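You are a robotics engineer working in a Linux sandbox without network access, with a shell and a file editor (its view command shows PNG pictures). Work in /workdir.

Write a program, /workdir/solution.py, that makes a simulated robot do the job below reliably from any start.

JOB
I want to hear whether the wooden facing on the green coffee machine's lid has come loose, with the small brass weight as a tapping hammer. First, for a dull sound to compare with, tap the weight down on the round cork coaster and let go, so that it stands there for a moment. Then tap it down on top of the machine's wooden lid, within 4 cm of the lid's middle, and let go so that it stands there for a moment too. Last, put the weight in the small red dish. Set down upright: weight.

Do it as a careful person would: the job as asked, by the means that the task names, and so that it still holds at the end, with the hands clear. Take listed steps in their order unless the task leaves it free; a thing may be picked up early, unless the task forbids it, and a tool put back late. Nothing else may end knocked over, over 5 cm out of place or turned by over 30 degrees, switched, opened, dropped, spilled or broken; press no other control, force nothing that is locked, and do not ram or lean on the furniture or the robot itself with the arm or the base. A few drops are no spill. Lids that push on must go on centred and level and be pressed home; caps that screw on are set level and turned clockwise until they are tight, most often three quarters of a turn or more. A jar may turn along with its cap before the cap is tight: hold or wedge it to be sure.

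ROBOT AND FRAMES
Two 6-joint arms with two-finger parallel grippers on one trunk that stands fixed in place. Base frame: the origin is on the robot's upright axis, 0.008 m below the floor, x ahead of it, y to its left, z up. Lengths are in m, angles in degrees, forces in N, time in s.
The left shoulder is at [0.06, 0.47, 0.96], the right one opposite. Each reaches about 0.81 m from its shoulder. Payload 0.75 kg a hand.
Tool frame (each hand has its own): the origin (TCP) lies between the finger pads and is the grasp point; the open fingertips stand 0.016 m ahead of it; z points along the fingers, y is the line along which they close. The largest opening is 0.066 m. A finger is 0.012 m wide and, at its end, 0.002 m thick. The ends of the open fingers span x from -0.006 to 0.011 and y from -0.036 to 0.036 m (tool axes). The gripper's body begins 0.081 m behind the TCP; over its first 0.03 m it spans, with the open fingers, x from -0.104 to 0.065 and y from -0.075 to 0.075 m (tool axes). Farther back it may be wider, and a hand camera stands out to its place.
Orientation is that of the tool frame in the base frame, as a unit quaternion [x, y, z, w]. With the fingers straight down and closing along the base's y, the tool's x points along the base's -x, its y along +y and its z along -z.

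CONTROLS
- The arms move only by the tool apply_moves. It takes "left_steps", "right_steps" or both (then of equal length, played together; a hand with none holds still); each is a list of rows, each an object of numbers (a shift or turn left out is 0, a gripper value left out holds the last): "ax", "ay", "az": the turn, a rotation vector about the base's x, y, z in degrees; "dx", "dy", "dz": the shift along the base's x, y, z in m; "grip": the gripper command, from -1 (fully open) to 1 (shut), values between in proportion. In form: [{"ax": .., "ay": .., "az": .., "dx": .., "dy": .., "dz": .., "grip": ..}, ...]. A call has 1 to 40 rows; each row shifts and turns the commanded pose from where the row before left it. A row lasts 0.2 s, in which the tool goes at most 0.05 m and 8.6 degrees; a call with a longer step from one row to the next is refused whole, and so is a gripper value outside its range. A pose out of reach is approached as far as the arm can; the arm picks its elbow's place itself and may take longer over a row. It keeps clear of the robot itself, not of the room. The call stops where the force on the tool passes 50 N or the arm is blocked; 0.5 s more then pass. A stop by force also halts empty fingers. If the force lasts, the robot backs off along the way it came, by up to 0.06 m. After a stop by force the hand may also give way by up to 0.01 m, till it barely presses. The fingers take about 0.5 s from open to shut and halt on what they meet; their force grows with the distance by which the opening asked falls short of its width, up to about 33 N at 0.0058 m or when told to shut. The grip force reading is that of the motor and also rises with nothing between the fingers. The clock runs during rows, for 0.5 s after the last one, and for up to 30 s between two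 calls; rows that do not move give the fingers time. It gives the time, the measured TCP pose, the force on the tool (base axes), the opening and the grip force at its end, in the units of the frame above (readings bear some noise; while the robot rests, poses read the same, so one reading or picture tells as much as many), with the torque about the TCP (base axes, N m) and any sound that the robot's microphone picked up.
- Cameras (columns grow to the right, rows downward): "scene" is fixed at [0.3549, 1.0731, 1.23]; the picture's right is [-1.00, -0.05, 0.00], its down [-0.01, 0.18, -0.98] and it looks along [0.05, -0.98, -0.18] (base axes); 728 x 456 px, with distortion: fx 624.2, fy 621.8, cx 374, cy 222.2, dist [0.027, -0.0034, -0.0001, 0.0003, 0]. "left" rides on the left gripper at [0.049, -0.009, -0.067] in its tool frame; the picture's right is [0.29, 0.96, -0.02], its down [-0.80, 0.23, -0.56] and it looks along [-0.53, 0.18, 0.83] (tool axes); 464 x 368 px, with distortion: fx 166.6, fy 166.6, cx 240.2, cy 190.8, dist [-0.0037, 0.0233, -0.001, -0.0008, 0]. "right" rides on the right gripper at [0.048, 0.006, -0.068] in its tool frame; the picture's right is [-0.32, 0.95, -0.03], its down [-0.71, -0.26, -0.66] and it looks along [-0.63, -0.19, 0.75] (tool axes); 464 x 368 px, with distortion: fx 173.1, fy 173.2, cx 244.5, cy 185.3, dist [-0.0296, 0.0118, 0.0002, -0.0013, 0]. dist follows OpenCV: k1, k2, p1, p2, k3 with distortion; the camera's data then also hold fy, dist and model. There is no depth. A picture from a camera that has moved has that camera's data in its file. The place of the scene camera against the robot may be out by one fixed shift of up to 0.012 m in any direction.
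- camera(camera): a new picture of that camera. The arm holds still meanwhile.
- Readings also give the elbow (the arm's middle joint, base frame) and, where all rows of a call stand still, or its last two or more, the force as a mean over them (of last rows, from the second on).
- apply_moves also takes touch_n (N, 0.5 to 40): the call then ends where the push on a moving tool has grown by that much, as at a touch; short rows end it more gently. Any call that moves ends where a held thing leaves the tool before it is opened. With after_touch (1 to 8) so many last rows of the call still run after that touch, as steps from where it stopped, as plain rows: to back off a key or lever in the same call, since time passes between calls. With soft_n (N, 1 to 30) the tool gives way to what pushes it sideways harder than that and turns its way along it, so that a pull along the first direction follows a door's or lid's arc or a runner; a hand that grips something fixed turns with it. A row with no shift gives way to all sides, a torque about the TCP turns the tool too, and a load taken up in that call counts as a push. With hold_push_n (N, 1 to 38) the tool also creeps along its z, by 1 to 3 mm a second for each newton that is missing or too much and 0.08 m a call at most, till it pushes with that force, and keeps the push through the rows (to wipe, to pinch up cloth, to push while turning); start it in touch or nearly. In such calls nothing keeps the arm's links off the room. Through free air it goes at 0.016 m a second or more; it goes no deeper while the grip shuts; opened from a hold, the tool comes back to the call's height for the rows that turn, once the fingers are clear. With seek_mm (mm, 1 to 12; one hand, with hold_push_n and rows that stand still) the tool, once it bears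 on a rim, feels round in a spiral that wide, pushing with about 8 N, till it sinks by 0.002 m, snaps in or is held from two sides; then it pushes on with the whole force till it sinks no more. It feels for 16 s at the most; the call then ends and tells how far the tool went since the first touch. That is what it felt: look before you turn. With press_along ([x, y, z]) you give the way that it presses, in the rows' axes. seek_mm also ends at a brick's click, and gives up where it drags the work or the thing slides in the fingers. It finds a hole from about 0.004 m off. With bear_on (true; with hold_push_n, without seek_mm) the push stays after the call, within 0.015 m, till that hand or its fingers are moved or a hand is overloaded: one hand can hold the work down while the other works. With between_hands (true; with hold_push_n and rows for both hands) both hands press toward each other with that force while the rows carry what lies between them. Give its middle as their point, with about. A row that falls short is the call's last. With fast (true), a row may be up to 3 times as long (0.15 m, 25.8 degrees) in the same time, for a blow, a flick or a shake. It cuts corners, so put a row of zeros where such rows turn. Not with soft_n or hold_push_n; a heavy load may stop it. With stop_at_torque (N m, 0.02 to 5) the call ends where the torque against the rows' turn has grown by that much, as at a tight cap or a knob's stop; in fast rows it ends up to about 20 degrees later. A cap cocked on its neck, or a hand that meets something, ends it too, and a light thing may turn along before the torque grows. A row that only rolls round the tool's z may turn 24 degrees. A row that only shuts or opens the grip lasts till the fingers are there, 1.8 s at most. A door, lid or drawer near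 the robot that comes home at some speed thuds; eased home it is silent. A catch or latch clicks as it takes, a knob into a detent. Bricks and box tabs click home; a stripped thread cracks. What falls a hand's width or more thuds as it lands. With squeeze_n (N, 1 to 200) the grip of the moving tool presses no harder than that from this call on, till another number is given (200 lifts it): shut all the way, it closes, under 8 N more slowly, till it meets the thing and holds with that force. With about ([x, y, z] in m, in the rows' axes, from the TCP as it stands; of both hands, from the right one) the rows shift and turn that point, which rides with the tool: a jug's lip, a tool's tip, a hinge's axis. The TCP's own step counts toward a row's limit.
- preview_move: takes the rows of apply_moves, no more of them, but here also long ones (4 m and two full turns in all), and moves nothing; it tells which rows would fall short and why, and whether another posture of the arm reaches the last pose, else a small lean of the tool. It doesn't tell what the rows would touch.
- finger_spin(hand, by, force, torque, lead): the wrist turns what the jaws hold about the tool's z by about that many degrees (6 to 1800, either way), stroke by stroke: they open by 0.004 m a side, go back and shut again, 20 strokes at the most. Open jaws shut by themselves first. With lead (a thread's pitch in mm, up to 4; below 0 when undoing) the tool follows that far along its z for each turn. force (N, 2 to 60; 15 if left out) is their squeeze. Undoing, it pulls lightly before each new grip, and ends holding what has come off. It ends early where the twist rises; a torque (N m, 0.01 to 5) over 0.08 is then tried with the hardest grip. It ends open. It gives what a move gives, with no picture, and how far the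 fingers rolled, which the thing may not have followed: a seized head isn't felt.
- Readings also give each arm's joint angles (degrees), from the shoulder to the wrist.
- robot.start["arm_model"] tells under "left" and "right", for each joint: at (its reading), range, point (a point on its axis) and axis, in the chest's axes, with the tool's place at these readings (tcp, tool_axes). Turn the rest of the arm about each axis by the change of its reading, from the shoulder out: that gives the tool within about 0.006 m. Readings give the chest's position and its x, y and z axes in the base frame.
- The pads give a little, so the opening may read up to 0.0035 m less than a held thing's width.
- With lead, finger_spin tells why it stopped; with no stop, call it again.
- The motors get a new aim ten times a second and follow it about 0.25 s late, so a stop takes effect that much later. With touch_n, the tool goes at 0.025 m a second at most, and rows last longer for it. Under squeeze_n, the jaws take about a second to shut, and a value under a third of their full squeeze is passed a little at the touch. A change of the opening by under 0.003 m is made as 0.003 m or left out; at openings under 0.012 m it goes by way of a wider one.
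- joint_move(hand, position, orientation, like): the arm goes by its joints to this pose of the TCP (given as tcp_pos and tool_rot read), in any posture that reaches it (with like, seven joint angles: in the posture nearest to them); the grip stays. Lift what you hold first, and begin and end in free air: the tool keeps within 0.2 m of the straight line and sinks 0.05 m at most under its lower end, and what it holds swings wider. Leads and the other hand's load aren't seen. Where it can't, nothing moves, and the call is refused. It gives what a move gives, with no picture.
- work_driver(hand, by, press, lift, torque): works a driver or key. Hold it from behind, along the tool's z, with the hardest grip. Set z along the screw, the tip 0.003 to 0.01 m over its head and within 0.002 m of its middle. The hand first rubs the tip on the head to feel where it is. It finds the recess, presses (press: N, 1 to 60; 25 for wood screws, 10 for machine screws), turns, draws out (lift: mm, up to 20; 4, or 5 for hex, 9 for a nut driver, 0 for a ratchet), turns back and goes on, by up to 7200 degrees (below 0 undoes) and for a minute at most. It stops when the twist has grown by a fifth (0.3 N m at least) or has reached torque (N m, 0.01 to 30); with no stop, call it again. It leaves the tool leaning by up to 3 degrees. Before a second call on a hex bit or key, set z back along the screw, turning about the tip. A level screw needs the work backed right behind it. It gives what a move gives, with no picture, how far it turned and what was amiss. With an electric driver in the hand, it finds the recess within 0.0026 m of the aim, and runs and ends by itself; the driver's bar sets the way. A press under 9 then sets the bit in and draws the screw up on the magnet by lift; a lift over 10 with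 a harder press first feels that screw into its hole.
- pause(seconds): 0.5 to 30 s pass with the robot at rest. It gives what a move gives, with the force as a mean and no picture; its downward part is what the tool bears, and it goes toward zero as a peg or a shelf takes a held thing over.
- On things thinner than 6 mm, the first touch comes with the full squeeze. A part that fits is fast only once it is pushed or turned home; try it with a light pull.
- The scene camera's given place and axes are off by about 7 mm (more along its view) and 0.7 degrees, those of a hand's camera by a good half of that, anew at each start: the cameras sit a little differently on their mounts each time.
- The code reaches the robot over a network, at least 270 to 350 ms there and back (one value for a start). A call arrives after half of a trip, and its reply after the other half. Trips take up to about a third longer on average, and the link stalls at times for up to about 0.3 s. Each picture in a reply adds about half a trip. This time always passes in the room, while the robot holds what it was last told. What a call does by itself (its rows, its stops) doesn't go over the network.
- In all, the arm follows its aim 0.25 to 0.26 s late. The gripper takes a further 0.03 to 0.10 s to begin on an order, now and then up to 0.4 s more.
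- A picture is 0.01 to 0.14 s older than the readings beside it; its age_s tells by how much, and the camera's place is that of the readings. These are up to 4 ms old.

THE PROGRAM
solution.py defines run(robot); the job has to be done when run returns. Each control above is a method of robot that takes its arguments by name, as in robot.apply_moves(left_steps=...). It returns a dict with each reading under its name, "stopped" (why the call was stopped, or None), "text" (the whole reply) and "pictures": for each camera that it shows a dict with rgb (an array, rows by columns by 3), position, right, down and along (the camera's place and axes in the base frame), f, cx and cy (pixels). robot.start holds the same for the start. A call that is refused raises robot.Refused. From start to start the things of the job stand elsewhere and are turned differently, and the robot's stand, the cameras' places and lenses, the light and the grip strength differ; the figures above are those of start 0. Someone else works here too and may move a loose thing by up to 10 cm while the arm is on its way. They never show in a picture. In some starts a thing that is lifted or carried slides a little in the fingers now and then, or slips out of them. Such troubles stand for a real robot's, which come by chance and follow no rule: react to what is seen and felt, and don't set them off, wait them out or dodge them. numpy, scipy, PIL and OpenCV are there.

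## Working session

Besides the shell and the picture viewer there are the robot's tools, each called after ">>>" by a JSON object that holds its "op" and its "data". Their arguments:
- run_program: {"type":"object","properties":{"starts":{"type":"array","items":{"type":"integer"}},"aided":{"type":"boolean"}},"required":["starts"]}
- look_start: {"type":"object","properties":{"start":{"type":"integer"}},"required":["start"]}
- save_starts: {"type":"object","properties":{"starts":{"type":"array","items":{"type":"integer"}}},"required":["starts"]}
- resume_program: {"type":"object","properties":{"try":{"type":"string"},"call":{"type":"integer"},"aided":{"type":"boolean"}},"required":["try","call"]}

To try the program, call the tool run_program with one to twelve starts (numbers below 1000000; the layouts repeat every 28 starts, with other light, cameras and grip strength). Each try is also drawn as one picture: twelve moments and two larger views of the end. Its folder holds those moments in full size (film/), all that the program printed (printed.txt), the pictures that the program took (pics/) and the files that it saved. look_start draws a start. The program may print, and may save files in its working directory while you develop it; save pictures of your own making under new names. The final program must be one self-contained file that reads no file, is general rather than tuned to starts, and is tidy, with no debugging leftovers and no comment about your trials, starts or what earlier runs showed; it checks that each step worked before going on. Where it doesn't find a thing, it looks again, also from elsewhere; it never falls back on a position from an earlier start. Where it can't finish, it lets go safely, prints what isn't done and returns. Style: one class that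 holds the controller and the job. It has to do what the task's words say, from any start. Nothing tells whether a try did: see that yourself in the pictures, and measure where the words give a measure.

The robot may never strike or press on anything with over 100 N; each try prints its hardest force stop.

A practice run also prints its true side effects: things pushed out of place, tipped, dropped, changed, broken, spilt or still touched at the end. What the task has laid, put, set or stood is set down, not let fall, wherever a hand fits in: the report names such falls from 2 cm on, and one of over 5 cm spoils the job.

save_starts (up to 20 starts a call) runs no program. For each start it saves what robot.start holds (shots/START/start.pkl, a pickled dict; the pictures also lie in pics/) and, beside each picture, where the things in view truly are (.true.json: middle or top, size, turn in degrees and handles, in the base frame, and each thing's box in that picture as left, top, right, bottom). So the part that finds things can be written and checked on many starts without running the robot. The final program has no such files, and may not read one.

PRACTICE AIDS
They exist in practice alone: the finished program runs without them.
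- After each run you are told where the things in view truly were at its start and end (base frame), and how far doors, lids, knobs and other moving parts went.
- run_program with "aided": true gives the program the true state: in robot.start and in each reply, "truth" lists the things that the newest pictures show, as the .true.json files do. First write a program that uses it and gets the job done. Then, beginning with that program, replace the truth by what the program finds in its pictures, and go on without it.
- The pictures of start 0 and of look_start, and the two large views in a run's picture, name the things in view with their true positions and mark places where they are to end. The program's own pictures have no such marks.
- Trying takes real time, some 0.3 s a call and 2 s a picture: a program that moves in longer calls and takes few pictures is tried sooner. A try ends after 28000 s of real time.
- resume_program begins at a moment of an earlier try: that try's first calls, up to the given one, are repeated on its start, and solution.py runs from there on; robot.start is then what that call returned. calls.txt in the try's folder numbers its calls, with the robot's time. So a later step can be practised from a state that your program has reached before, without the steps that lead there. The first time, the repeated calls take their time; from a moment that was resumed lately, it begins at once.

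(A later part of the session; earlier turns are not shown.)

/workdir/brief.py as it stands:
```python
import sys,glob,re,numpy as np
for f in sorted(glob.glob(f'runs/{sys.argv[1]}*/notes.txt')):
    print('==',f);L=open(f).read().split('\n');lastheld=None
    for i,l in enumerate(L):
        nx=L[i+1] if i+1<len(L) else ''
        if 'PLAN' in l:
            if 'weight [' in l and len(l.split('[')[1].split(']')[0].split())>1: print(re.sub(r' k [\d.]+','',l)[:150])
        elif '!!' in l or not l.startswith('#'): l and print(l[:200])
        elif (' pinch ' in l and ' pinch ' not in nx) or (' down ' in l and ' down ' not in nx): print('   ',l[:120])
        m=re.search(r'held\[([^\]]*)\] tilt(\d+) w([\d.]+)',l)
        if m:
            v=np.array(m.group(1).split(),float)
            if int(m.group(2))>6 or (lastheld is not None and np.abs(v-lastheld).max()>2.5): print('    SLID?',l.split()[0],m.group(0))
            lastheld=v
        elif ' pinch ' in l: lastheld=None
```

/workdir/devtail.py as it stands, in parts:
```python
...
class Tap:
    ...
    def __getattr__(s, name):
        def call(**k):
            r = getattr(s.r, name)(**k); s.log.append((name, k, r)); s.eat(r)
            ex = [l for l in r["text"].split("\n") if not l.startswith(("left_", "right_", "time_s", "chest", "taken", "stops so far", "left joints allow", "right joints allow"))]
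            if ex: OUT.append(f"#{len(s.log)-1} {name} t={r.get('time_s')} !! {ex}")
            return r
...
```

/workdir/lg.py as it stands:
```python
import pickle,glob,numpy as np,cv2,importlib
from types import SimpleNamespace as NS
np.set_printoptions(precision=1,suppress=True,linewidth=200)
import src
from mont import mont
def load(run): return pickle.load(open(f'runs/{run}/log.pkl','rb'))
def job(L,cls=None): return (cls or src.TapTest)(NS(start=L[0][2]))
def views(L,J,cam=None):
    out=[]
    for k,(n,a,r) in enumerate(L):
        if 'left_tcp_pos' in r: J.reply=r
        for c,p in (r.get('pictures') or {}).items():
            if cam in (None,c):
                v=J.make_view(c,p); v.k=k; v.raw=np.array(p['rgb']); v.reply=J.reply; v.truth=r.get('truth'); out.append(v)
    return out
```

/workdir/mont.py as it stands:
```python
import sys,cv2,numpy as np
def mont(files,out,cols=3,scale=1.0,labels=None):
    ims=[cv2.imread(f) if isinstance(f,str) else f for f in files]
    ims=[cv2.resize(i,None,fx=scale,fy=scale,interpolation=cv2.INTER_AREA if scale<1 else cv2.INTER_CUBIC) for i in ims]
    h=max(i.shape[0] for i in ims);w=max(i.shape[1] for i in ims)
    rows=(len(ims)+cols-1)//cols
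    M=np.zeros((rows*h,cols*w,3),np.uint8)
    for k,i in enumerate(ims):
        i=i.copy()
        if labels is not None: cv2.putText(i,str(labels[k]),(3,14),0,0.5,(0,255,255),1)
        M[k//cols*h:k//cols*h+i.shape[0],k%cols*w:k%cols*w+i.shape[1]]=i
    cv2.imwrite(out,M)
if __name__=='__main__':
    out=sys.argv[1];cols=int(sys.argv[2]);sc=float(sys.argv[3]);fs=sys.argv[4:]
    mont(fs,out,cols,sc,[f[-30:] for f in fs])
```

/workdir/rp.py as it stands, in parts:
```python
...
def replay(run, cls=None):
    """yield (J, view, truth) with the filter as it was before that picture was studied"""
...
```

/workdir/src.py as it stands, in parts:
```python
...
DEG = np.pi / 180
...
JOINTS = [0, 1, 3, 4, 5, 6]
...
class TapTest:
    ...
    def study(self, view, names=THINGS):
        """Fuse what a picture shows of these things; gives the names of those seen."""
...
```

>>> {"op": "run_program", "data": {"starts": [58,59,61,64], "aided": true}}

```text
start 58: the program ran to its end; ended at 332 s after 189 calls; force stops 0; side effects: none; picture: runs/014_start58/film.png
truly, at the start (base frame, m): hundred gram weight middle [0.3, 0.116, 0.8], turned -163.0 degrees; cork coaster middle [0.288, -0.093, 0.788], turned 79.0 degrees; coffee machine middle [0.619, -0.046, 0.899], turned -97.0 degrees; garlic dish middle [0.538, 0.11, 0.801], turned 143.0 degrees; capsule lid middle [0.554, -0.039, 1.016], turned to -0.0 degrees (shut 0.0, open 85.0); kettle lid middle [0.578, -0.219, 0.993], turned to -0.0 degrees (shut 0.0, open 82.0); coffee machine lungo button middle [0.655, -0.079, 1.016], slid to -0.0 (shut 0.0, open 0.003); coffee machine espresso button middle [0.658, -0.051, 1.016], slid to -0.0 (shut 0.0, open 0.003); kettle switch middle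 [0.511, -0.146, 0.82], turned to 0.0 degrees (shut 0.0, open 14.0); coffee machine power button middle [0.662, -0.022, 1.016], slid to -0.0 (shut 0.0, open 0.003); dishwasher start button middle [0.239, 0.119, 0.731], slid to -0.0 (shut 0.0, open 0.003); dishwasher programme dial middle [0.232, 0.166, 0.729], turned to 0.0 degrees (shut 0.0, open 120.0)
truly, at the end (base frame, m): hundred gram weight middle [0.538, 0.111, 0.807], turned -151.0 degrees; cork coaster middle [0.288, -0.093, 0.788], turned 79.0 degrees; coffee machine middle [0.619, -0.046, 0.899], turned -97.0 degrees; garlic dish middle [0.537, 0.112, 0.801], turned 143.0 degrees; pantry door latch bolt middle [0.299, -0.798, 0.978], slid to -0.0 (shut 0.0, open 0.012); pantry door handle middle [0.366, -0.831, 0.979], turned to -0.0 degrees (shut 0.0, open 38.0); kettle lid middle [0.578, -0.219, 0.993], turned to -0.0 degrees (shut 0.0, open 82.0)
truly, parts that move: capsule lid turns from 0 (shut) to 85 (open) degrees: -0 at the start, -0 to -0 on the way, -0 at the end; kettle lid turns from 0 (shut) to 82 (open) degrees: -0 at the start, -0 to -0 on the way, -0 at the end; coffee machine lungo button slides from 0 (shut) to 3 (open) mm: -0 at the start, -0 to -0 on the way, -0 at the end; coffee machine espresso button slides from 0 (shut) to 3 (open) mm: -0 at the start, -0 to -0 on the way, -0 at the end; kettle switch turns from 0 (shut) to 14 (open) degrees: 0 at the start, 0 to 0 on the way, 0 at the end; coffee machine power button slides from 0 (shut) to 3 (open) mm: -0 at the start, -0 to -0 on the way, -0 at the end; dishwasher start button slides from 0 (shut) to 3 (open) mm: -0 at the start, -0 to -0 on the way, -0 at the end; dishwasher programme dial turns from 0 (shut) to 120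 (open) degrees: 0 at the start, 0 to 0 on the way, 0 at the end
Set down and let go: coaster.
Set down and let go: lid.
Set down and let go: dish.

start 59: the program ran to its end; ended at 298 s after 168 calls; force stops 0; side effects: none; picture: runs/014_start59/film.png
truly, at the start (base frame, m): hundred gram weight middle [0.353, 0.023, 0.835], turned -72.0 degrees; cork coaster middle [0.403, -0.143, 0.821], turned -101.0 degrees; coffee machine middle [0.622, -0.053, 0.938], turned -96.0 degrees; garlic dish middle [0.439, 0.121, 0.835], turned -85.0 degrees; kettle lid middle [0.58, -0.233, 1.036], turned to -0.0 degrees (shut 0.0, open 82.0); pantry door latch bolt middle [0.295, -0.842, 1.02], slid to -0.0 (shut 0.0, open 0.013); pantry door handle middle [0.366, -0.876, 1.021], turned to -0.0 degrees (shut 0.0, open 38.0)
truly, at the end (base frame, m): hundred gram weight middle [0.44, 0.121, 0.841], turned -53.0 degrees; cork coaster middle [0.406, -0.143, 0.821], turned -101.0 degrees; coffee machine middle [0.622, -0.053, 0.938], turned -96.0 degrees; garlic dish middle [0.44, 0.119, 0.835], turned -85.0 degrees; kettle lid middle [0.58, -0.233, 1.036], turned to -0.0 degrees (shut 0.0, open 82.0); pantry door latch bolt middle [0.295, -0.842, 1.02], slid to -0.0 (shut 0.0, open 0.013); pantry door handle middle [0.366, -0.876, 1.021], turned to -0.0 degrees (shut 0.0, open 38.0)
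truly, parts that move: kettle lid turns from 0 (shut) to 82 (open) degrees: -0 at the start, -0 to -0 on the way, -0 at the end; pantry door latch bolt slides from 0 (shut) to 13 (open) mm: -0 at the start, -0 to -0 on the way, -0 at the end; pantry door handle turns from 0 (shut) to 38 (open) degrees: -0 at the start, -0 to -0 on the way, -0 at the end; capsule lid turns from 0 (shut) to 85 (open) degrees: -0 at the start, -0 to -0 on the way, -0 at the end; kettle switch turns from 0 (shut) to 14 (open) degrees: 0 at the start, 0 to 0 on the way, 0 at the end; coffee machine lungo button slides from 0 (shut) to 3 (open) mm: -0 at the start, -0 to -0 on the way, -0 at the end; coffee machine espresso button slides from 0 (shut) to 3 (open) mm: -0 at the start, -0 to -0 on the way, -0 at the end; coffee machine power button slides from 0 (shut) to 3 (open) mm: -0 at the start, -0 to -0 on the way, -0 at the end
Set down and let go: coaster.
Set down and let go: lid.
Set down and let go: dish.

start 61: the program ran to its end; ended at 374 s after 222 calls; force stops 0; side effects: none; picture: runs/014_start61/film.png
truly, at the start (base frame, m): hundred gram weight middle [0.416, 0.065, 0.791], turned -160.0 degrees; cork coaster middle [0.405, -0.053, 0.778], turned -82.0 degrees; coffee machine middle [0.638, -0.044, 0.889], turned -102.0 degrees; garlic dish middle [0.38, 0.175, 0.792], turned 158.0 degrees; capsule lid middle [0.575, -0.03, 1.006], turned to -0.0 degrees (shut 0.0, open 85.0); kettle lid middle [0.581, -0.211, 0.982], turned to -0.0 degrees (shut 0.0, open 82.0); coffee machine lungo button middle [0.671, -0.08, 1.005], slid to -0.0 (shut 0.0, open 0.003); kettle switch middle [0.522, -0.133, 0.811], turned to 0.0 degrees (shut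 0.0, open 14.0); coffee machine espresso button middle [0.676, -0.052, 1.005], slid to -0.0 (shut 0.0, open 0.003); coffee machine power button middle [0.682, -0.024, 1.005], slid to -0.0 (shut 0.0, open 0.003); dishwasher programme dial middle [0.274, 0.201, 0.72], turned to 0.0 degrees (shut 0.0, open 120.0)
truly, at the end (base frame, m): hundred gram weight middle [0.381, 0.174, 0.798], turned -136.0 degrees; cork coaster middle [0.405, -0.053, 0.778], turned -82.0 degrees; coffee machine middle [0.638, -0.044, 0.889], turned -102.0 degrees; garlic dish middle [0.379, 0.175, 0.792], turned 158.0 degrees; pantry door latch bolt middle [0.253, -0.759, 0.968], slid to -0.0 (shut 0.0, open 0.012); pantry door handle middle [0.317, -0.798, 0.968], turned to -0.0 degrees (shut 0.0, open 38.0); kettle lid middle [0.581, -0.211, 0.982], turned to -0.0 degrees (shut 0.0, open 82.0)
truly, parts that move: capsule lid turns from 0 (shut) to 85 (open) degrees: -0 at the start, -0 to -0 on the way, -0 at the end; kettle lid turns from 0 (shut) to 82 (open) degrees: -0 at the start, -0 to -0 on the way, -0 at the end; coffee machine lungo button slides from 0 (shut) to 3 (open) mm: -0 at the start, -0 to -0 on the way, -0 at the end; kettle switch turns from 0 (shut) to 14 (open) degrees: 0 at the start, 0 to 0 on the way, 0 at the end; coffee machine espresso button slides from 0 (shut) to 3 (open) mm: -0 at the start, -0 to -0 on the way, -0 at the end; coffee machine power button slides from 0 (shut) to 3 (open) mm: -0 at the start, -0 to -0 on the way, -0 at the end; dishwasher programme dial turns from 0 (shut) to 120 (open) degrees: 0 at the start, 0 to 0 on the way, 0 at the end; pantry door latch bolt slides from 0 (shut) to 12 (open) mm: -0 at the start, -0 to -0 on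 the way, -0 at the end
Set down and let go: coaster.
Set down and let go: lid.
Set down and let go: dish.

start 64: the program ran to its end; ended at 765 s after 394 calls; force stops 0; side effects: none; picture: runs/014_start64/film.png
truly, at the start (base frame, m): hundred gram weight middle [0.349, 0.028, 0.804], turned 89.0 degrees; cork coaster middle [0.257, 0.049, 0.791], turned -61.0 degrees; coffee machine middle [0.573, -0.053, 0.902], turned -96.0 degrees; garlic dish middle [0.395, 0.16, 0.804], turned 44.0 degrees; capsule lid middle [0.509, -0.046, 1.019], turned to -0.0 degrees (shut 0.0, open 85.0); kettle lid middle [0.534, -0.225, 0.996], turned to -0.0 degrees (shut 0.0, open 82.0); coffee machine lungo button middle [0.61, -0.085, 1.018], slid to -0.0 (shut 0.0, open 0.003); coffee machine espresso button middle [0.613, -0.057, 1.018], slid to -0.0 (shut 0.0, open 0.003); coffee machine power button middle [0.616, -0.028, 1.018], slid to -0.0 (shut 0.0, open 0.003); kettle switch middle [0.467, -0.153, 0.823], turned to 0.0 degrees (shut 0.0, open 14.0); glass kettle middle [0.513, -0.203, 0.902], turned 133.0 degrees; water tank lid middle [0.68, -0.064, 1.013], turned -89.0 degrees
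truly, at the end (base frame, m): hundred gram weight middle [0.397, 0.157, 0.81], turned -109.0 degrees; cork coaster middle [0.257, 0.049, 0.791], turned -61.0 degrees; coffee machine middle [0.573, -0.053, 0.902], turned -96.0 degrees; garlic dish middle [0.395, 0.16, 0.804], turned 44.0 degrees; kettle lid middle [0.534, -0.225, 0.996], turned to -0.0 degrees (shut 0.0, open 82.0); pantry door latch bolt middle [0.262, -0.806, 0.981], slid to -0.0 (shut 0.0, open 0.012); pantry door handle middle [0.33, -0.838, 0.982], turned to -0.0 degrees (shut 0.0, open 38.0)
truly, parts that move: capsule lid turns from 0 (shut) to 85 (open) degrees: -0 at the start, -0 to -0 on the way, -0 at the end; kettle lid turns from 0 (shut) to 82 (open) degrees: -0 at the start, -0 to -0 on the way, -0 at the end; coffee machine lungo button slides from 0 (shut) to 3 (open) mm: -0 at the start, -0 to -0 on the way, -0 at the end; coffee machine espresso button slides from 0 (shut) to 3 (open) mm: -0 at the start, -0 to -0 on the way, -0 at the end; coffee machine power button slides from 0 (shut) to 3 (open) mm: -0 at the start, -0 to -0 on the way, -0 at the end; kettle switch turns from 0 (shut) to 14 (open) degrees: 0 at the start, 0 to 0 on the way, 0 at the end; dishwasher programme dial turns from 0 (shut) to 120 (open) degrees: 0 at the start, 0 to 0 on the way, 0 at the end; tap spout turns from 0 (shut) to 60 (open) degrees: 0 at the start, 0 to 0 on the way, 0 at the end
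The weight slipped out of the fingers.
Set down and let go: coaster.
Set down and let go: lid.
Set down and let go: dish.
```

```bash
cd /workdir && python3 brief.py 014 | cut -c1-200
```

```text
== runs/014_start58/notes.txt
#25 PLAN coaster left cost 0.0 [20.  0. 20.] counter weight [ 290.4 -104.4  783.3] t 43.5 ([0.3, 0.116, 0.8], 0.785, 0)
    #36 pinch [ 0.4 -0.4  0.4] F [-7.4, 7.8, 4.9] 0.066 ([0.3, 0.116, 0.8], 0.785, 0)
    #53 down [ 1.4 -2.5 -0.1] F [-1.1, 1.2, 8.0] 0.0215 ([0.29, -0.096, 0.806], 0.79, 1)
#59 PLAN lid right cost 2.8 [34.  0. 34.] coaster weight [ 548.3  -45.9 1018.8] t 100.7 ([0.29, -0.096, 0.806], 0.79, 0)
#72 PLAN lid right cost 4.7 [32.  0. 32.] coaster weight [ 548.2  -45.5 1017.4] t 129.6 ([0.29, -0.096, 0.806], 0.79, 0)
    #83 pinch [ 0.4 -0.8 -0.1] F [-5.2, -8.7, 4.8] 0.066 ([0.29, -0.096, 0.806], 0.79, 0)
    #85 pinch [-1.5  0.8  0.2] F [-2.8, -4.4, -6.6] 0.066 ([0.29, -0.096, 0.806], 0.79, 0)
    #103 down [-1.5 -1.3 -2. ] F [-14.3, -10.3, -5.5] 0.0215 ([0.543, -0.04, 1.036], 1.02, 1)
#109 PLAN counter right cost 7.0 [34.  0. 34.] lid weight [315.    0.  784.3] t 188.4 ([0.545, -0.04, 1.036], 1.02, 0)
    #119 pinch [-0.5 -0.5 -0.7] F [6.9, 6.3, 8.5] 0.066 ([0.545, -0.04, 1.036], 1.02, 0)
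    #138 down [1.6 2.6 1.6] F [-0.8, 0.6, 7.8] 0.0215 ([0.316, 0.007, 0.801], 0.785, 1)
#144 PLAN dish left cost 0.3 [22.  0. 22.] counter weight [537.6 102.9 790.9] t 247.6 ([0.318, 0.007, 0.8], 0.785, 0)
    #161 pinch [-0.5 -1.1 -0.6] F [3.7, -6.8, -6.9] 0.0655 ([0.318, 0.007, 0.8], 0.785, 0)
    #181 down [ 0.5 -0.9 -0.2] F [-6.1, 5.0, 7.5] 0.0215 ([0.537, 0.111, 0.807], 0.791, 0)
== runs/014_start59/notes.txt
#24 PLAN coaster right cost 0.5 [28.  0. 28.] counter weight [ 402.9 -141.   828. ] t 41.6 ([0.353, 0.023, 0.835], 0.818, 0)
    #37 pinch [ 0.4 -1.1 -0.4] F [0.3, 2.5, 5.2] 0.0659 ([0.353, 0.023, 0.835], 0.818, 0)
    #53 down [ 3.   2.7 -0.1] F [7.1, 8.5, 10.0] 0.0226 ([0.406, -0.141, 0.841], 0.824, 1)
#59 PLAN lid right cost 1.7 [40.  0. 40.] coaster weight [ 547.8  -43.5 1063.3] t 106.2 ([0.407, -0.142, 0.84], 0.824, 0)
    #70 pinch [-1.2 -1.  -1. ] F [-2.2, -2.2, 3.6] 0.0655 ([0.407, -0.142, 0.84], 0.824, 0)
    SLID? #88 held[-2.4  1.2  1.7] tilt2 w0.0226
    #95 down [ 0.2  0.7 -2.3] F [18.7, 15.9, 20.8] 0.0224 ([0.544, -0.044, 1.08], 1.064, 1)
#101 PLAN counter right cost 8.2 [40.  0. 40.] lid weight [280.  210.  817.9] t 173.7 ([0.545, -0.044, 1.08], 1.064, 0)
    #111 pinch [-0.6 -1.7 -0.5] F [8.7, 7.4, 9.3] 0.0655 ([0.545, -0.044, 1.08], 1.064, 0)
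    #125 down [0.9 0.8 1.8] F [11.6, 33.3, 4.5] 0.0224 ([0.28, 0.207, 0.835], 0.818, 1)
#131 PLAN dish left cost 0.5 [18.  0. 18.] counter weight [440.6 122.8 824.2] t 226.4 ([0.28, 0.209, 0.835], 0.818, 0)
    #144 pinch [0.8 0.3 0.1] F [-5.9, 8.8, 5.1] 0.0659 ([0.28, 0.209, 0.835], 0.818, 0)
    #160 down [ 1.4 -0.8 -0. ] F [-0.1, 0.9, 12.1] 0.0226 ([0.44, 0.121, 0.841], 0.825, 0)
== runs/014_start61/notes.txt
#25 PLAN coaster right cost 0.3 [22.  0. 22.] counter weight [413.8 -53.8 777.6] t 40.8 ([0.416, 0.065, 0.791], 0.776, 0)
    #37 pinch [-0.  -0.7 -1.7] F [-14.8, -21.6, 4.1] 0.0659 ([0.416, 0.065, 0.791], 0.776, 0)
    #56 down [2.3 2.  0. ] F [7.1, 9.5, 8.8] 0.0212 ([0.408, -0.051, 0.797], 0.781, 0)
#62 PLAN lid right cost 1.6 [40.  0. 40.] coaster weight [ 571.   -34.  1010.3] t 104.9 ([0.408, -0.051, 0.797], 0.781, 0)
    #73 pinch [ 0.5 -0.9 -0.4] F [1.1, 0.1, 4.3] 0.0659 ([0.408, -0.051, 0.797], 0.781, 0)
    SLID? #87 held[-1.4  3.7 -0. ] tilt35 w0.0212
    SLID? #91 held[-0.8  4.3  0.3] tilt12 w0.0212
    SLID? #95 held[-1.2  3.5 -0.3] tilt15 w0.0212
    SLID? #99 held[-0.3  2.1 -0.5] tilt35 w0.0212
    SLID? #108 held[-0.9  5.4  2.5] tilt1 w0.0212
    #124 down [-0.2  0.3 -1.4] F [-4.0, -3.9, 2.3] 0.0212 ([0.563, -0.03, 1.025], 1.009, 0)
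#130 PLAN counter right cost 7.5 [38.  0. 38.] lid weight [ 315.  -105.   773.6] t 216.3 ([0.563, -0.03, 1.025], 1.009, 0)
#142 PLAN counter right cost 7.6 [38.  0. 38.] lid weight [ 315. -105.  774.] t 236.9 ([0.563, -0.03, 1.025], 1.009, 0)
    #156 pinch [0.2 0.8 3. ] F [-4.3, -4.5, -5.3] 0.0659 ([0.563, -0.03, 1.025], 1.009, 0)
    #176 down [2.  2.4 0.6] F [2.2, -0.9, 6.8] 0.0212 ([0.316, -0.101, 0.791], 0.776, 0)
#182 PLAN dish left cost 0.3 [20.  0. 20.] counter weight [383.  172.2 781.2] t 300.9 ([0.317, -0.1, 0.791], 0.776, 0)
    #196 pinch [-1.   1.2 -1.1] F [-4.1, 9.5, -1.9] 0.0659 ([0.317, -0.1, 0.791], 0.776, 0)
    #214 down [ 1.1 -0.7  2. ] F [-6.3, 8.1, 10.4] 0.0212 ([0.381, 0.174, 0.798], 0.782, 0)
== runs/014_start64/notes.txt
#25 PLAN coaster right cost 4.5 [12.  0. 12.] counter weight [261.1  58.5 789.4] t 43.0 ([0.349, 0.028, 0.804], 0.788, 0)
    #38 pinch [-0.4 -0.8  1.7] F [5.9, 10.4, -1.5] 0.0659 ([0.349, 0.028, 0.804], 0.788, 0)
#43 apply_moves t=80.2 !! ['heard: thud', 'stopped in row 7 (right hand): the held thing left the tool; the commanded pose is now the measured one']
#54 PLAN counter right cost 47.2 [-28.   88.9  48. ] coaster lying weight [ 315.  -210.   787.2] t 103.5 ([0.234, 0.049, 0.805], 0.789, 91, 70.0)
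#57 apply_moves t=118.2 !! ['right hand out of reach, approached as far as the arm can: row 13 (row 13: joint 5 at its end (1 is at the shoulder); short by 0.024 m and 3.0 degrees)']
#58 apply_moves t=119.2 !! ['right hand out of reach, approached as far as the arm can: row 1 (row 1: joint 5 at its end (1 is at the shoulder); short by 0.013 m and 0.0 degrees)']
#60 apply_moves t=121.7 !! ['right hand out of reach, approached as far as the arm can: row 3 (row 3: joint 5 at its end (1 is at the shoulder); short by 0.014 m and 0.0 degrees)']
#61 apply_moves t=122.7 !! ['right hand out of reach, approached as far as the arm can: row 1 (row 1: joint 5 at its end (1 is at the shoulder); short by 0.015 m and 0.0 degrees)']
#62 PLAN counter left cost 48.1 [ -28.  -133.7   48. ] coaster lying weight [315.  210.  787.2] t 124.4 ([0.234, 0.049, 0.805], 0.789, 91, 70.0)
#78 PLAN counter left cost 47.5 [ -28.  -132.1   48. ] coaster lying weight [315.  210.  787.8] t 157.2 ([0.234, 0.049, 0.805], 0.789, 91, 70.0)
#92 PLAN counter left cost 47.1 [ -28. -130.   48.] coaster lying weight [315.  210.  788.1] t 186.7 ([0.234, 0.049, 0.805], 0.789, 91, 70.0)
#106 PLAN counter left cost 46.9 [ -28.  -130.7   48. ] coaster lying weight [315.  210.  788.4] t 216.3 ([0.234, 0.049, 0.805], 0.789, 91, 70.0)
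#120 PLAN counter left cost 46.5 [ -28.  -131.7   48. ] coaster lying weight [315. 210. 789.] t 245.9 ([0.234, 0.049, 0.805], 0.789, 91, 70.0)
#133 PLAN counter left cost 46.1 [ -28. -131.   48.] coaster lying weight [315.  210.  789.4] t 274.0 ([0.234, 0.049, 0.805], 0.789, 91, 70.0)
#146 PLAN counter left cost 45.9 [ -28.  -130.2   48. ] coaster lying weight [315.  210.  789.7] t 301.9 ([0.234, 0.049, 0.805], 0.789, 91, 70.0)
#160 PLAN counter left cost 45.7 [ -28.  -131.3   48. ] coaster lying weight [315.  210.  790.1] t 331.6 ([0.234, 0.049, 0.805], 0.789, 91, 70.0)
#173 PLAN counter left cost 45.6 [ -28.  -130.9   48. ] coaster lying weight [315.  210.  790.4] t 360.1 ([0.234, 0.049, 0.805], 0.789, 91, 70.0)
    #187 pinch [-0.1 -0.1  2. ] F [3.2, -14.0, -4.6] 0.0659 ([0.234, 0.049, 0.805], 0.789, 91, 70.0)
#190 PLAN counter left cost 45.3 [ -28.  -132.1   48. ] coaster lying weight [315.  210.  790.8] t 394.4 ([0.234, 0.049, 0.805], 0.789, 91, 70.0)
#203 PLAN counter left cost 45.2 [ -28.  -130.5   48. ] coaster lying weight [315.  210.  790.9] t 421.8 ([0.234, 0.049, 0.805], 0.789, 91, 70.0)
    #214 pinch [-1.7  0.  -0.9] F [-1.1, 6.0, 3.2] 0.0659 ([0.234, 0.049, 0.805], 0.789, 91, 70.0)
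#217 PLAN counter left cost 45.0 [ -28.  -131.8   48. ] coaster lying weight [315.  210.  791.2] t 453.3 ([0.234, 0.049, 0.805], 0.789, 91, 70.0)
    #228 pinch [ 1.1 -1.4  0. ] F [-3.9, 12.9, 2.3] 0.0659 ([0.234, 0.049, 0.805], 0.789, 91, 70.0)
    SLID? #233 held[ 0.9 -2.6 -1.1] tilt15 w0.0215
    SLID? #235 held[ 0.1 -2.2 -1.9] tilt16 w0.0215
    SLID? #237 held[-0.  -2.8 -2.4] tilt17 w0.0215
    #244 down [ 1.9 -1.8  2.4] F [-1.5, -2.0, 11.7] 0.0215 ([0.316, 0.204, 0.806], 0.787, 15)
#254 PLAN coaster left cost 1.2 [10.  0. 10.] counter weight [259.8  50.3 796.4] t 525.5 ([0.317, 0.207, 0.804], 0.788, 0)
    #265 pinch [ 0.3 -0.8  1.5] F [-4.8, 4.3, 4.6] 0.0655 ([0.317, 0.207, 0.804], 0.788, 0)
    #281 down [ 1.1 -3.5  0.5] F [-0.5, -4.0, 10.5] 0.0218 ([0.258, 0.046, 0.809], 0.794, 1)
#287 PLAN lid right cost 6.1 [26.  0. 26.] coaster weight [ 503.7  -43.4 1024.7] t 575.5 ([0.258, 0.046, 0.809], 0.794, 0)
    #301 pinch [-0.1 -1.2  1.7] F [-0.5, 3.2, 4.5] 0.0659 ([0.258, 0.046, 0.809], 0.794, 0)
    #317 down [-0.4 -0.4  0.2] F [-10.5, -8.8, -4.0] 0.0215 ([0.501, -0.047, 1.038], 1.023, 1)
#323 PLAN counter right cost 6.5 [28.  0. 28.] lid weight [ 315.  -105.   791.1] t 640.6 ([0.501, -0.047, 1.038], 1.023, 0)
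    #333 pinch [ 0.4 -0.2  0.6] F [5.9, 3.1, 9.4] 0.0655 ([0.501, -0.047, 1.038], 1.023, 0)
    SLID? #341 held[ -3.8   0.3 -10.3] tilt0 w0.0215
    #351 down [0.1 1.3 7.5] F [0.5, 2.7, 17.5] 0.0215 ([0.313, -0.107, 0.804], 0.788, 0)
#357 PLAN dish left cost 0.3 [20.  0. 20.] counter weight [396.9 161.1 797.6] t 696.2 ([0.315, -0.104, 0.804], 0.788, 0)
    #369 pinch [-0.2 -0.4  0.2] F [-8.9, 21.3, 2.6] 0.0659 ([0.315, -0.104, 0.804], 0.788, 0)
    #386 down [ 3.  -2.2  0.4] F [7.1, -7.2, 13.0] 0.0215 ([0.397, 0.157, 0.81], 0.795, 0)
```

```bash
cd /workdir && cat > seg.py <<'EOF'
import sys, pickle, re
run, a, b = sys.argv[1], int(sys.argv[2]), int(sys.argv[3])
hand = sys.argv[4]
log = pickle.load(open(f"runs/{run}/log.pkl", "rb"))
notes = {}
for l in open(f"runs/{run}/notes.txt"):
    m = re.match(r"#(\d+) (.*)", l)
    if m: notes.setdefault(int(m[1]), []).append(m[2])
for k in range(a, b + 1):
    n, kw, r = log[k]
    if n != "camera":
        rows = kw.get(hand + "_steps", [])
        j = r[hand + "_joint angles"]
        print(k, n[:5], len(rows), [j[i] for i in (0, 1, 3, 4, 5, 6)])
    for l in notes.get(k, []): print("   ", k, l[:210])
EOF
python3 seg.py 014_start58 60 86 right; echo; python3 seg.py 014_start61 76 112 right
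```

```text
60 apply 0 [0.1, -19.5, 89.8, -0.1, 109.2, 0.1]
61 apply 0 [0.1, -19.5, 89.8, -0.1, 109.2, 0.1]
62 apply 14 [59.0, -11.6, 89.2, -0.2, 69.8, 8.4]
63 apply 11 [56.7, 0.5, 129.4, 1.2, 16.0, 5.1]
    64 right c:0.99 (n34 s1 r0.2 e-0.1) d:0.74 (n34 s0 r0.5 e-0.2) l:0.53 w:0.76 <+2.03 50> (n34 s1 r0.3 e-0.2)  | c[ 0.  -6.8  0.3] d[ 0.  -5.9  0.3] w[ 0.5 -6.   1.4]
65 apply 6 [56.9, 8.2, 128.5, -0.7, 10.0, 4.9]
    66 right c:0.99 (n32 s1 r0.1 e-0.2) d:0.75 (n31 s0 r0.2 e-0.0) l:0.20 w:0.80 <+2.14 230> (n35 s0 r0.3 e-0.3)  | c[-0.1 -6.7 -0.3] d[-0.1 -5.9 -0.2] w[ 0.4 -5.9  0.8]
67 apply 5 [56.6, 12.2, 128.1, -2.5, 6.3, 8.4]
    68 right c:1.00 (n32 s9 r0.2 e-0.2) d:0.62 (n21 s1 r0.2 e0.4) l:0.40 w:0.84 <+2.32 230> (n36 s1 r0.3 e-0.3)  | c[-0.  -6.5 -0.6] d[ 0.  -5.7 -0.5] w[ 0.5 -5.7  0.4]
69 apply 5 [57.1, 16.0, 127.4, -1.3, 3.0, 8.5]
    70 right c:0.94 (n29 s56 r0.3 e-0.4) (Mn28 s0 r0.2 e-0.0) d:0.25 l:0.20 w:0.83 <+2.71 230> (n38 s58 r0.3 e-0.4) (Mn37 s1 r0.4 e-0.1)  | c[-7.8  0.6 -0.4] w[-7.1  1.7  0.3]
71 apply 6 [57.4, 8.5, 128.3, -0.4, 9.8, 7.7]
72 apply 4 [57.4, 8.5, 128.3, -0.4, 9.9, 7.6]
    72 PLAN lid right cost 4.7 [32.  0. 32.] coaster weight [ 548.2  -45.5 1017.4] t 129.6 k 1.000 ([0.29, -0.096, 0.806], 0.79, 0)
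73 apply 4 [58.0, 2.9, 126.3, -1.2, 17.7, 8.4]
74 apply 3 [59.2, 2.0, 126.3, -0.8, 19.5, 8.1]
    75 right c:0.96 (n33 s65 r0.3 e0.1) (Mn33 s0 r0.1 e-0.0) d:0.75 (n34 s2 r0.3 e-0.3) l:0.51 w:0.78 <+2.84 230> (n33 s77 r0.4 e-0.2) (Mn33 s0 r0.4 e0.0)  | c[ 1.8 -7.8 -0.3] d[-0.  -5.7 -0.2] w[ 2.5 -6.7  0.4]
76 apply 6 [56.9, 8.1, 126.6, 0.7, 13.2, 6.7]
    77 right c:0.99 (n32 s0 r0.2 e-0.1) d:0.73 (n33 s0 r0.2 e-0.1) l:0.43 w:0.83 <+2.84 230> (n35 s1 r0.2 e-0.3)  | c[ 1.4 -7.9 -0.2] d[-0.1 -5.8 -0.1] w[ 2.2 -6.8  0.3]
78 apply 5 [56.6, 12.1, 126.6, -0.2, 9.6, 5.2]
    79 right c:0.99 (n32 s0 r0.2 e-0.1) d:0.53 (n21 s1 r0.2 e0.2) l:0.30 w:0.85 <+3.08 230> (n36 s0 r0.3 e-0.2)  | c[ 1.4 -8.  -0.2] d[-0.2 -5.9 -0.1] w[ 2.2 -6.9  0.3]
80 apply 5 [56.5, 16.0, 125.9, 0.3, 6.6, 5.6]
    81 right c:0.98 (n30 s3 r0.2 e-0.3) d:0.18 l:0.18 w:0.85 <+3.31 230> (n37 s1 r0.4 e-0.2)  | c[ 1.5 -7.9 -0.4] w[ 2.2 -6.7  0.1]
82 apply 3 [57.0, 17.9, 125.2, 0.4, 5.2, 4.7]
    82 pinch [ 1.7 -0.8 -2.1] F [-6.4, -12.1, 5.5] 0.066 ([0.29, -0.096, 0.806], 0.79, 0)
83 apply 3 [56.8, 18.3, 125.2, 0.2, 4.8, 4.8]
    83 pinch [ 0.4 -0.8 -0.1] F [-5.2, -8.7, 4.8] 0.066 ([0.29, -0.096, 0.806], 0.79, 0)
    84 right c:0.99 (n26 s25 r0.3 e-0.3) (Mn28 s0 r0.2 e-0.1) d:0.17 w:0.85 <+3.66 230> (n41 s26 r0.5 e-0.4) (Mn39 s0 r0.4 e0.1)  | c[-3.4 -3.2 -0.2] w[-3.1 -2.5  0.7]
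85 apply 3 [57.5, 18.2, 125.1, -1.5, 4.9, 6.6]
    85 pinch [-1.5  0.8  0.2] F [-2.8, -4.4, -6.6] 0.066 ([0.29, -0.096, 0.806], 0.79, 0)
    86 right c:0.98 (n27 s2 r0.2 e-0.1) d:0.18 l:0.16 w:0.87 <+3.99 230> (n40 s1 r0.6 e-0.4)  | c[-3.1 -3.2 -0.1] w[-2.8 -2.5  0.9]

76 apply 8 [50.4, 24.5, 104.7, 1.6, 11.1, -1.3]
    76 PLAN lid right cost 0.8 [40.] coaster weight [ 570.5  -34.6 1008.9] t 125.5 k 1.004 ([0.405, -0.054, 0.857], 0.841, 1)
77 apply 14 [49.8, -1.6, 85.4, 0.5, 56.1, -2.5]
78 apply 6 [40.5, -1.7, 86.4, 0.4, 54.4, -2.4]
79 apply 10 [40.5, 34.4, 36.4, 0.4, 68.0, -2.3]
    80 right l:0.85 held[-0.   4.9  1. ] tilt1 w0.0212 | 
    81 right l:0.82 held[-0.   4.9  1. ] tilt1 w0.0212 | 
82 apply 6 [40.6, 36.5, 24.1, 0.3, 78.4, -0.5]
    83 right l:0.90 held[-0.2  5.9  1.6] tilt0 w0.0212 | 
84 apply 10 [55.0, 32.7, 20.5, 0.0, 121.5, 0.0]
85 apply 7 [55.0, 21.9, 58.8, 0.0, 93.9, 0.0]
86 pause 0 [55.0, 21.9, 58.8, 0.0, 93.9, 0.0]
    87 right c:1.00 (n23 s0 r0.1 e0.0) l:0.88 held[-1.4  3.7 -0. ] tilt35 w0.0212 | c[ 2.8 -2.6 -1.8]
88 apply 8 [54.9, 24.5, 28.1, 0.3, 121.4, 0.3]
89 apply 8 [40.4, 14.8, 49.5, 0.2, 87.4, 0.2]
90 pause 0 [40.4, 14.8, 49.5, 0.2, 87.4, 0.2]
    91 right l:1.00 held[-0.8  4.3  0.3] tilt12 w0.0212 | 
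92 apply 11 [66.6, 15.5, 47.4, 0.0, 91.4, 0.1]
93 apply 8 [66.7, 9.6, 81.7, -0.1, 63.3, 0.2]
94 pause 0 [66.7, 9.5, 81.9, -0.1, 63.2, 0.2]
    95 right c:0.46 l:0.38 held[-1.2  3.5 -0.3] tilt15 w0.0212 | 
96 apply 12 [42.1, -5.9, 96.8, 0.2, 83.0, 0.5]
97 apply 5 [42.0, -4.9, 105.6, 0.2, 73.4, 0.3]
98 pause 0 [42.0, -4.9, 105.6, 0.2, 73.4, 0.3]
    99 right l:0.53 held[-0.3  2.1 -0.5] tilt35 w0.0212 | 
100 apply 9 [42.0, -2.7, 73.8, 0.2, 103.5, -0.2]
101 apply 12 [-0.1, -19.4, 89.8, 0.2, 109.1, -0.3]
102 apply 0 [-0.1, -19.4, 89.8, 0.2, 109.1, -0.3]
103 apply 0 [-0.1, -19.4, 89.8, 0.2, 109.1, -0.3]
104 pause 0 [-0.1, -19.4, 89.8, 0.2, 109.1, -0.3]
    105 left c:1.00 (n36 s0 r0.1 e-0.0) d:1.00 (n36 s1 r0.1 e0.3) l:1.00 (Mn22 s0 r0.1 e0.2)  | c[ 2.5 -2.6 -2.4] d[ 3.2 -1.9 -2.4] l[ 4.3 -7.3 -1.8]
    105 PLAN lid right cost 0.8 [40.] coaster weight [ 569.4  -35.3 1008.2] t 177.7 k 1.004 ([0.299, -0.47, 1.158], 1.135, 40, 136.0)
106 apply 21 [41.0, 36.3, 23.9, 0.0, 79.7, 0.2]
107 apply 5 [41.1, 36.2, 36.3, 0.1, 68.1, 0.1]
    108 right l:0.85 held[-0.9  5.4  2.5] tilt1 w0.0212 | 
    109 right l:0.86 (n15 s0 r0.1 e0.1) held[-1.1  6.5  3.2] tilt1 w0.0212 | l[ 3.3 -7.4 -1.8]
110 apply 5 [41.2, 36.2, 41.2, 0.3, 61.9, -0.1]
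    111 right l:0.90 (n14 s0 r0.2 e0.0) held[-0.8  6.5  2.8] tilt0 w0.0212 | l[ 3.1 -7.4 -1.8]
112 apply 5 [41.2, 37.2, 43.0, 0.1, 58.3, 0.0]
```

```bash
cd /workdir && python3 seg.py 014_start64 78 106 left; python3 seg.py 014_start64 54 61 right
```

```text
    78 left c:0.99 (n33 s0 r0.1 e0.0) w:0.55 <-1.38 160> (Mn37 s0 r0.7 e-0.0)  | c[ 2.4  3.3 -0.3] w[7.2 2.  4.3]
    78 PLAN counter left cost 47.5 [ -28.  -132.1   48. ] coaster lying weight [315.  210.  787.8] t 157.2 k 1.010 ([0.234, 0.049, 0.805], 0.789, 91, 70.0)
79 apply 23 [68.5, 4.8, 109.2, -0.2, 47.9, 1.4]
80 apply 3 [69.5, 4.8, 109.9, -0.5, 47.1, 2.3]
81 apply 23 [79.2, 14.3, 108.9, -32.3, 47.1, -100.0]
    82 left c:1.00 (n32 s0 r0.1 e-0.0) w:0.55 <-1.52 160> (n38 s0 r0.6 e-0.1)  | c[ 2.5  3.2 -0.2] w[7.2 1.8 4.4]
83 apply 6 [78.8, 19.2, 108.6, -35.4, 44.0, -96.1]
    84 left c:1.00 (n30 s0 r0.1 e-0.0) w:0.60 <-1.60 160> (n38 s0 r0.8 e-0.2)  | c[ 2.6  3.2 -0.1] w[7.4 1.8 4.6]
85 apply 5 [77.8, 22.1, 108.6, -38.2, 41.2, -92.9]
    86 left c:1.00 (n29 s0 r0.1 e-0.0) w:0.60 <-1.81 160> (n42 s1 r1.0 e-0.3)  | c[ 2.6  3.1 -0. ] w[7.4 1.8 4.7]
87 apply 5 [77.1, 25.0, 108.2, -38.2, 40.1, -90.8]
    88 left c:1.00 (n28 s0 r0.2 e0.0) w:0.59 <-2.06 160> (n46 s1 r1.3 e-0.4) (Mn45 s1 r1.4 e-0.4)  | c[ 2.6  3.1 -0. ]
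    89 left c:1.00 (n28 s0 r0.1 e0.0) w:0.58 <-2.26 160> (n45 s1 r1.3 e-0.5) (Mn45 s0 r1.4 e-0.3)  | c[ 2.6  3.1 -0. ]
90 apply 6 [78.2, 19.7, 107.6, -33.8, 45.2, -95.3]
91 apply 4 [78.2, 19.7, 107.6, -33.8, 45.2, -95.3]
    92 left c:1.00 (n35 s0 r0.1 e-0.0) w:0.52 <-2.37 160> (Mn37 s0 r0.7 e0.1)  | c[2.5 3.2 0. ] w[7.1 1.3 4.6]
    92 PLAN counter left cost 47.1 [ -28. -130.   48.] coaster lying weight [315.  210.  788.1] t 186.7 k 1.011 ([0.234, 0.049, 0.805], 0.789, 91, 70.0)
93 apply 23 [68.2, 5.5, 107.8, -0.1, 49.9, 2.0]
94 apply 3 [69.4, 4.8, 109.7, -0.1, 47.3, 2.1]
95 apply 23 [80.1, 14.8, 108.3, -33.9, 48.6, -96.2]
    96 left c:1.00 (n32 s0 r0.1 e0.0) w:0.56 <-2.49 160> (n38 s1 r0.5 e-0.1)  | c[2.6 3.  0.1] w[7.2 1.5 4.8]
97 apply 6 [78.5, 19.7, 107.4, -34.4, 45.3, -95.0]
    98 left c:1.00 (n30 s0 r0.1 e-0.0) w:0.59 <-2.56 160> (n39 s0 r0.8 e0.0)  | c[2.6 3.  0.1] w[7.2 1.5 4.8]
99 apply 5 [78.2, 22.5, 107.6, -37.2, 42.4, -91.4]
    100 left c:1.00 (n28 s0 r0.1 e-0.1) w:0.59 <-2.76 160> (n43 s1 r0.9 e-0.3)  | c[2.7 3.  0.2] w[7.3 1.6 4.9]
101 apply 5 [77.6, 25.9, 106.6, -37.2, 42.1, -89.2]
    102 left c:1.00 (n29 s0 r0.1 e-0.0) w:0.61 <-2.91 160> (n44 s3 r1.4 e-0.5) (Mn42 s1 r1.2 e-0.4)  | c[2.6 3.  0.1]
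    103 left c:1.00 (n28 s0 r0.1 e-0.0) w:0.61 <-3.13 160> (n45 s1 r1.7 e-0.1) (Mn45 s1 r1.4 e-0.4)  | c[2.6 3.  0.1]
104 apply 6 [78.9, 20.5, 106.6, -33.4, 47.0, -93.5]
105 apply 4 [78.9, 20.5, 106.6, -33.4, 47.0, -93.5]
    106 left c:1.00 (n35 s0 r0.1 e-0.0) w:0.55 <-3.19 160> (Mn37 s0 r0.7 e-0.1)  | c[2.7 2.9 0.3] w[7.3 1.5 5. ]
    106 PLAN counter left cost 46.9 [ -28.  -130.7   48. ] coaster lying weight [315.  210.  788.4] t 216.3 k 1.011 ([0.234, 0.049, 0.805], 0.789, 91, 70.0)
    54 left c:0.99 (n27 s3 r0.2 e0.0) d:0.93 (n32 s0 r0.3 e0.1) l:0.49 w:0.59 <-0.39 160> (Mn44 s3 r0.7 e-0.5)  | c[ 2.3  4.8 -0.9] d[ 1.9  5.6 -0.6] w[7.4 5.  4.6]
    54 PLAN counter right cost 47.2 [-28.   88.9  48. ] coaster lying weight [ 315.  -210.   787.2] t 103.5 k 1.001 ([0.234, 0.049, 0.805], 0.789, 91, 70.0)
55 apply 0 [0.1, -20.1, 86.1, 0.0, 110.6, 0.0]
56 apply 0 [0.1, -20.1, 86.1, 0.0, 110.6, 0.0]
57 apply 17 [56.9, 14.6, 41.1, 0.0, 125.5, 3.4]
    57 apply_moves t=118.2 !! ['right hand out of reach, approached as far as the arm can: row 13 (row 13: joint 5 at its end (1 is at the shoulder); short by 0.024 m and 3.0 degrees)']
58 apply 3 [57.0, 14.6, 41.0, 0.0, 125.5, 3.5]
    58 apply_moves t=119.2 !! ['right hand out of reach, approached as far as the arm can: row 1 (row 1: joint 5 at its end (1 is at the shoulder); short by 0.013 m and 0.0 degrees)']
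59 joint 0 [57.0, 14.7, 41.0, 0.0, 125.5, 3.5]
60 apply 7 [57.0, 15.4, 41.0, 0.0, 125.7, 3.5]
    60 apply_moves t=121.7 !! ['right hand out of reach, approached as far as the arm can: row 3 (row 3: joint 5 at its end (1 is at the shoulder); short by 0.014 m and 0.0 degrees)']
61 apply 3 [57.0, 15.4, 41.3, 0.1, 125.7, 3.5]
    61 apply_moves t=122.7 !! ['right hand out of reach, approached as far as the arm can: row 1 (row 1: joint 5 at its end (1 is at the shoulder); short by 0.015 m and 0.0 degrees)']
```

```bash
cd /workdir && cat rp.py; cat show.py; python3 show.py 014_start58 4 0.5 66 68 70 75 79 81 84 86
```

```text
from lg import *
from src import *
def replay(run, cls=None):
    """yield (J, view, truth) with the filter as it was before that picture was studied"""
    L=load(run);J=job(L,cls);S=pickle.load(open(f'runs/{run}/snaps.pkl','rb'));T={};TT=[];R=[];last=None
    for n,a,r in L:
        T={**T,**{t['name']:t for t in r.get('truth',[])}};TT.append(T)
        if 'left_tcp_pos' in r: last=r
        R.append(last)
    for s in S.values():
        k=s['k'];J.reply=R[k];J.state,J.cov,J.known,J.support,J.form,J.white=s['state'].copy(),s['cov'].copy(),set(s['known']),s['support'],s['form'],dict(s['white'])
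        for h in HANDS: J.arms[h].held=s['held'][h]
        v=J.make_view(s['camera'],L[k][2]['pictures'][s['camera']]);v.k=k
        yield J,v,TT[k]
import sys,pickle,cv2,glob
from mont import mont
D=pickle.load(open(glob.glob(f'runs/{sys.argv[1]}/drawn.pkl')[0],'rb'));cols=int(sys.argv[2]);sc=float(sys.argv[3]);ks=[int(a) for a in sys.argv[4:]]
mont([cv2.imdecode(j,1) for k,j in D if not ks or k in ks],'tmp/a.png',cols,sc)
```

View /workdir/tmp/a.png

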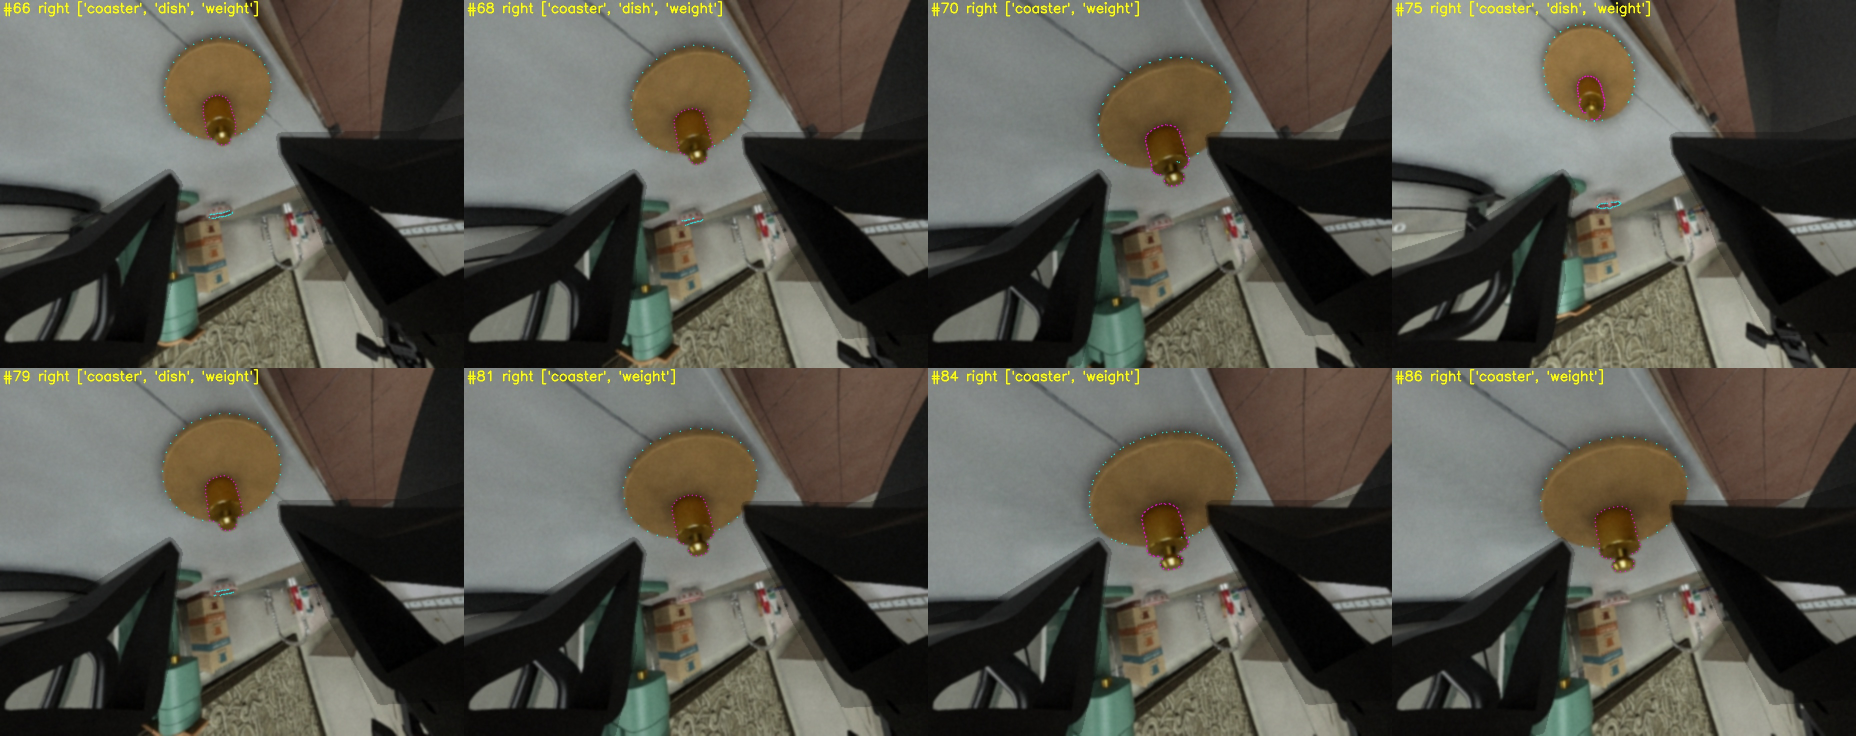

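```bash
cd /workdir && cat > t12.py <<'EOF'
from rp import *
np.set_printoptions(precision=2, suppress=True)
L = load("014_start58")
for J, v, T in replay("014_start58"):
    if v.k in (68, 70, 81, 84):
        i = J.at["right joints"]; before = J.state.copy()
        J.cov[i, i] += (4 * DEG) ** 2
        seen = J.study(v)
        r = J.reply
        print(v.k, seen, (J.state - before)[i] / DEG, "read", np.array(r["right_joint angles"])[JOINTS], "refined", v.joints / DEG, "age", L[v.k][2]["pictures"]["right"].get("age_s"))
        print("   mount", v.mount[0] * 1e3, Rotation.from_matrix(v.mount[1]).as_rotvec() / DEG, "keys", [k for k in L[v.k][2] if k != "text"])
EOF
python3 t12.py
```

```text
68 {'coaster', 'weight', 'dish'} [-0.48 -0.16  0.03 -0.4   0.32  0.13] read [ 56.6  12.2 128.1  -2.5   6.3   8.4] refined [ 56.57  12.23 128.06  -2.5    6.28   8.4 ] age 0.025
   mount [ 49.56  17.27 -68.11] [-31.97 -34.63 103.31] keys ['stopped', 'taken', 'truth', 'pictures']
70 {'coaster', 'weight'} [-1.39 -0.23  0.56 -0.05 -0.47  0.09] read [ 57.1  16.  127.4  -1.3   3.    8.5] refined [ 57.1   16.01 127.35  -1.3    2.98   8.5 ] age 0.035
   mount [ 49.76  16.92 -68.44] [-31.96 -34.6  103.19] keys ['stopped', 'taken', 'truth', 'pictures']
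81 {'coaster', 'weight'} [-0.37 -0.15  0.56 -0.38 -1.   -0.  ] read [ 56.5  16.  125.9   0.3   6.6   5.6] refined [ 56.51  15.93 125.93   0.3    6.62   5.6 ] age 0.038
   mount [ 49.8   17.34 -67.84] [-31.97 -34.58 103.17] keys ['stopped', 'taken', 'truth', 'pictures']
84 {'coaster', 'weight'} [-0.93 -0.11  0.58 -0.13 -0.84  0.29] read [ 56.8  18.3 125.2   0.2   4.8   4.8] refined [ 56.84  18.29 125.16   0.2    4.78   4.8 ] age 0.053
   mount [ 49.77  17.03 -68.31] [-31.98 -34.64 103.26] keys ['stopped', 'taken', 'truth', 'pictures']
```

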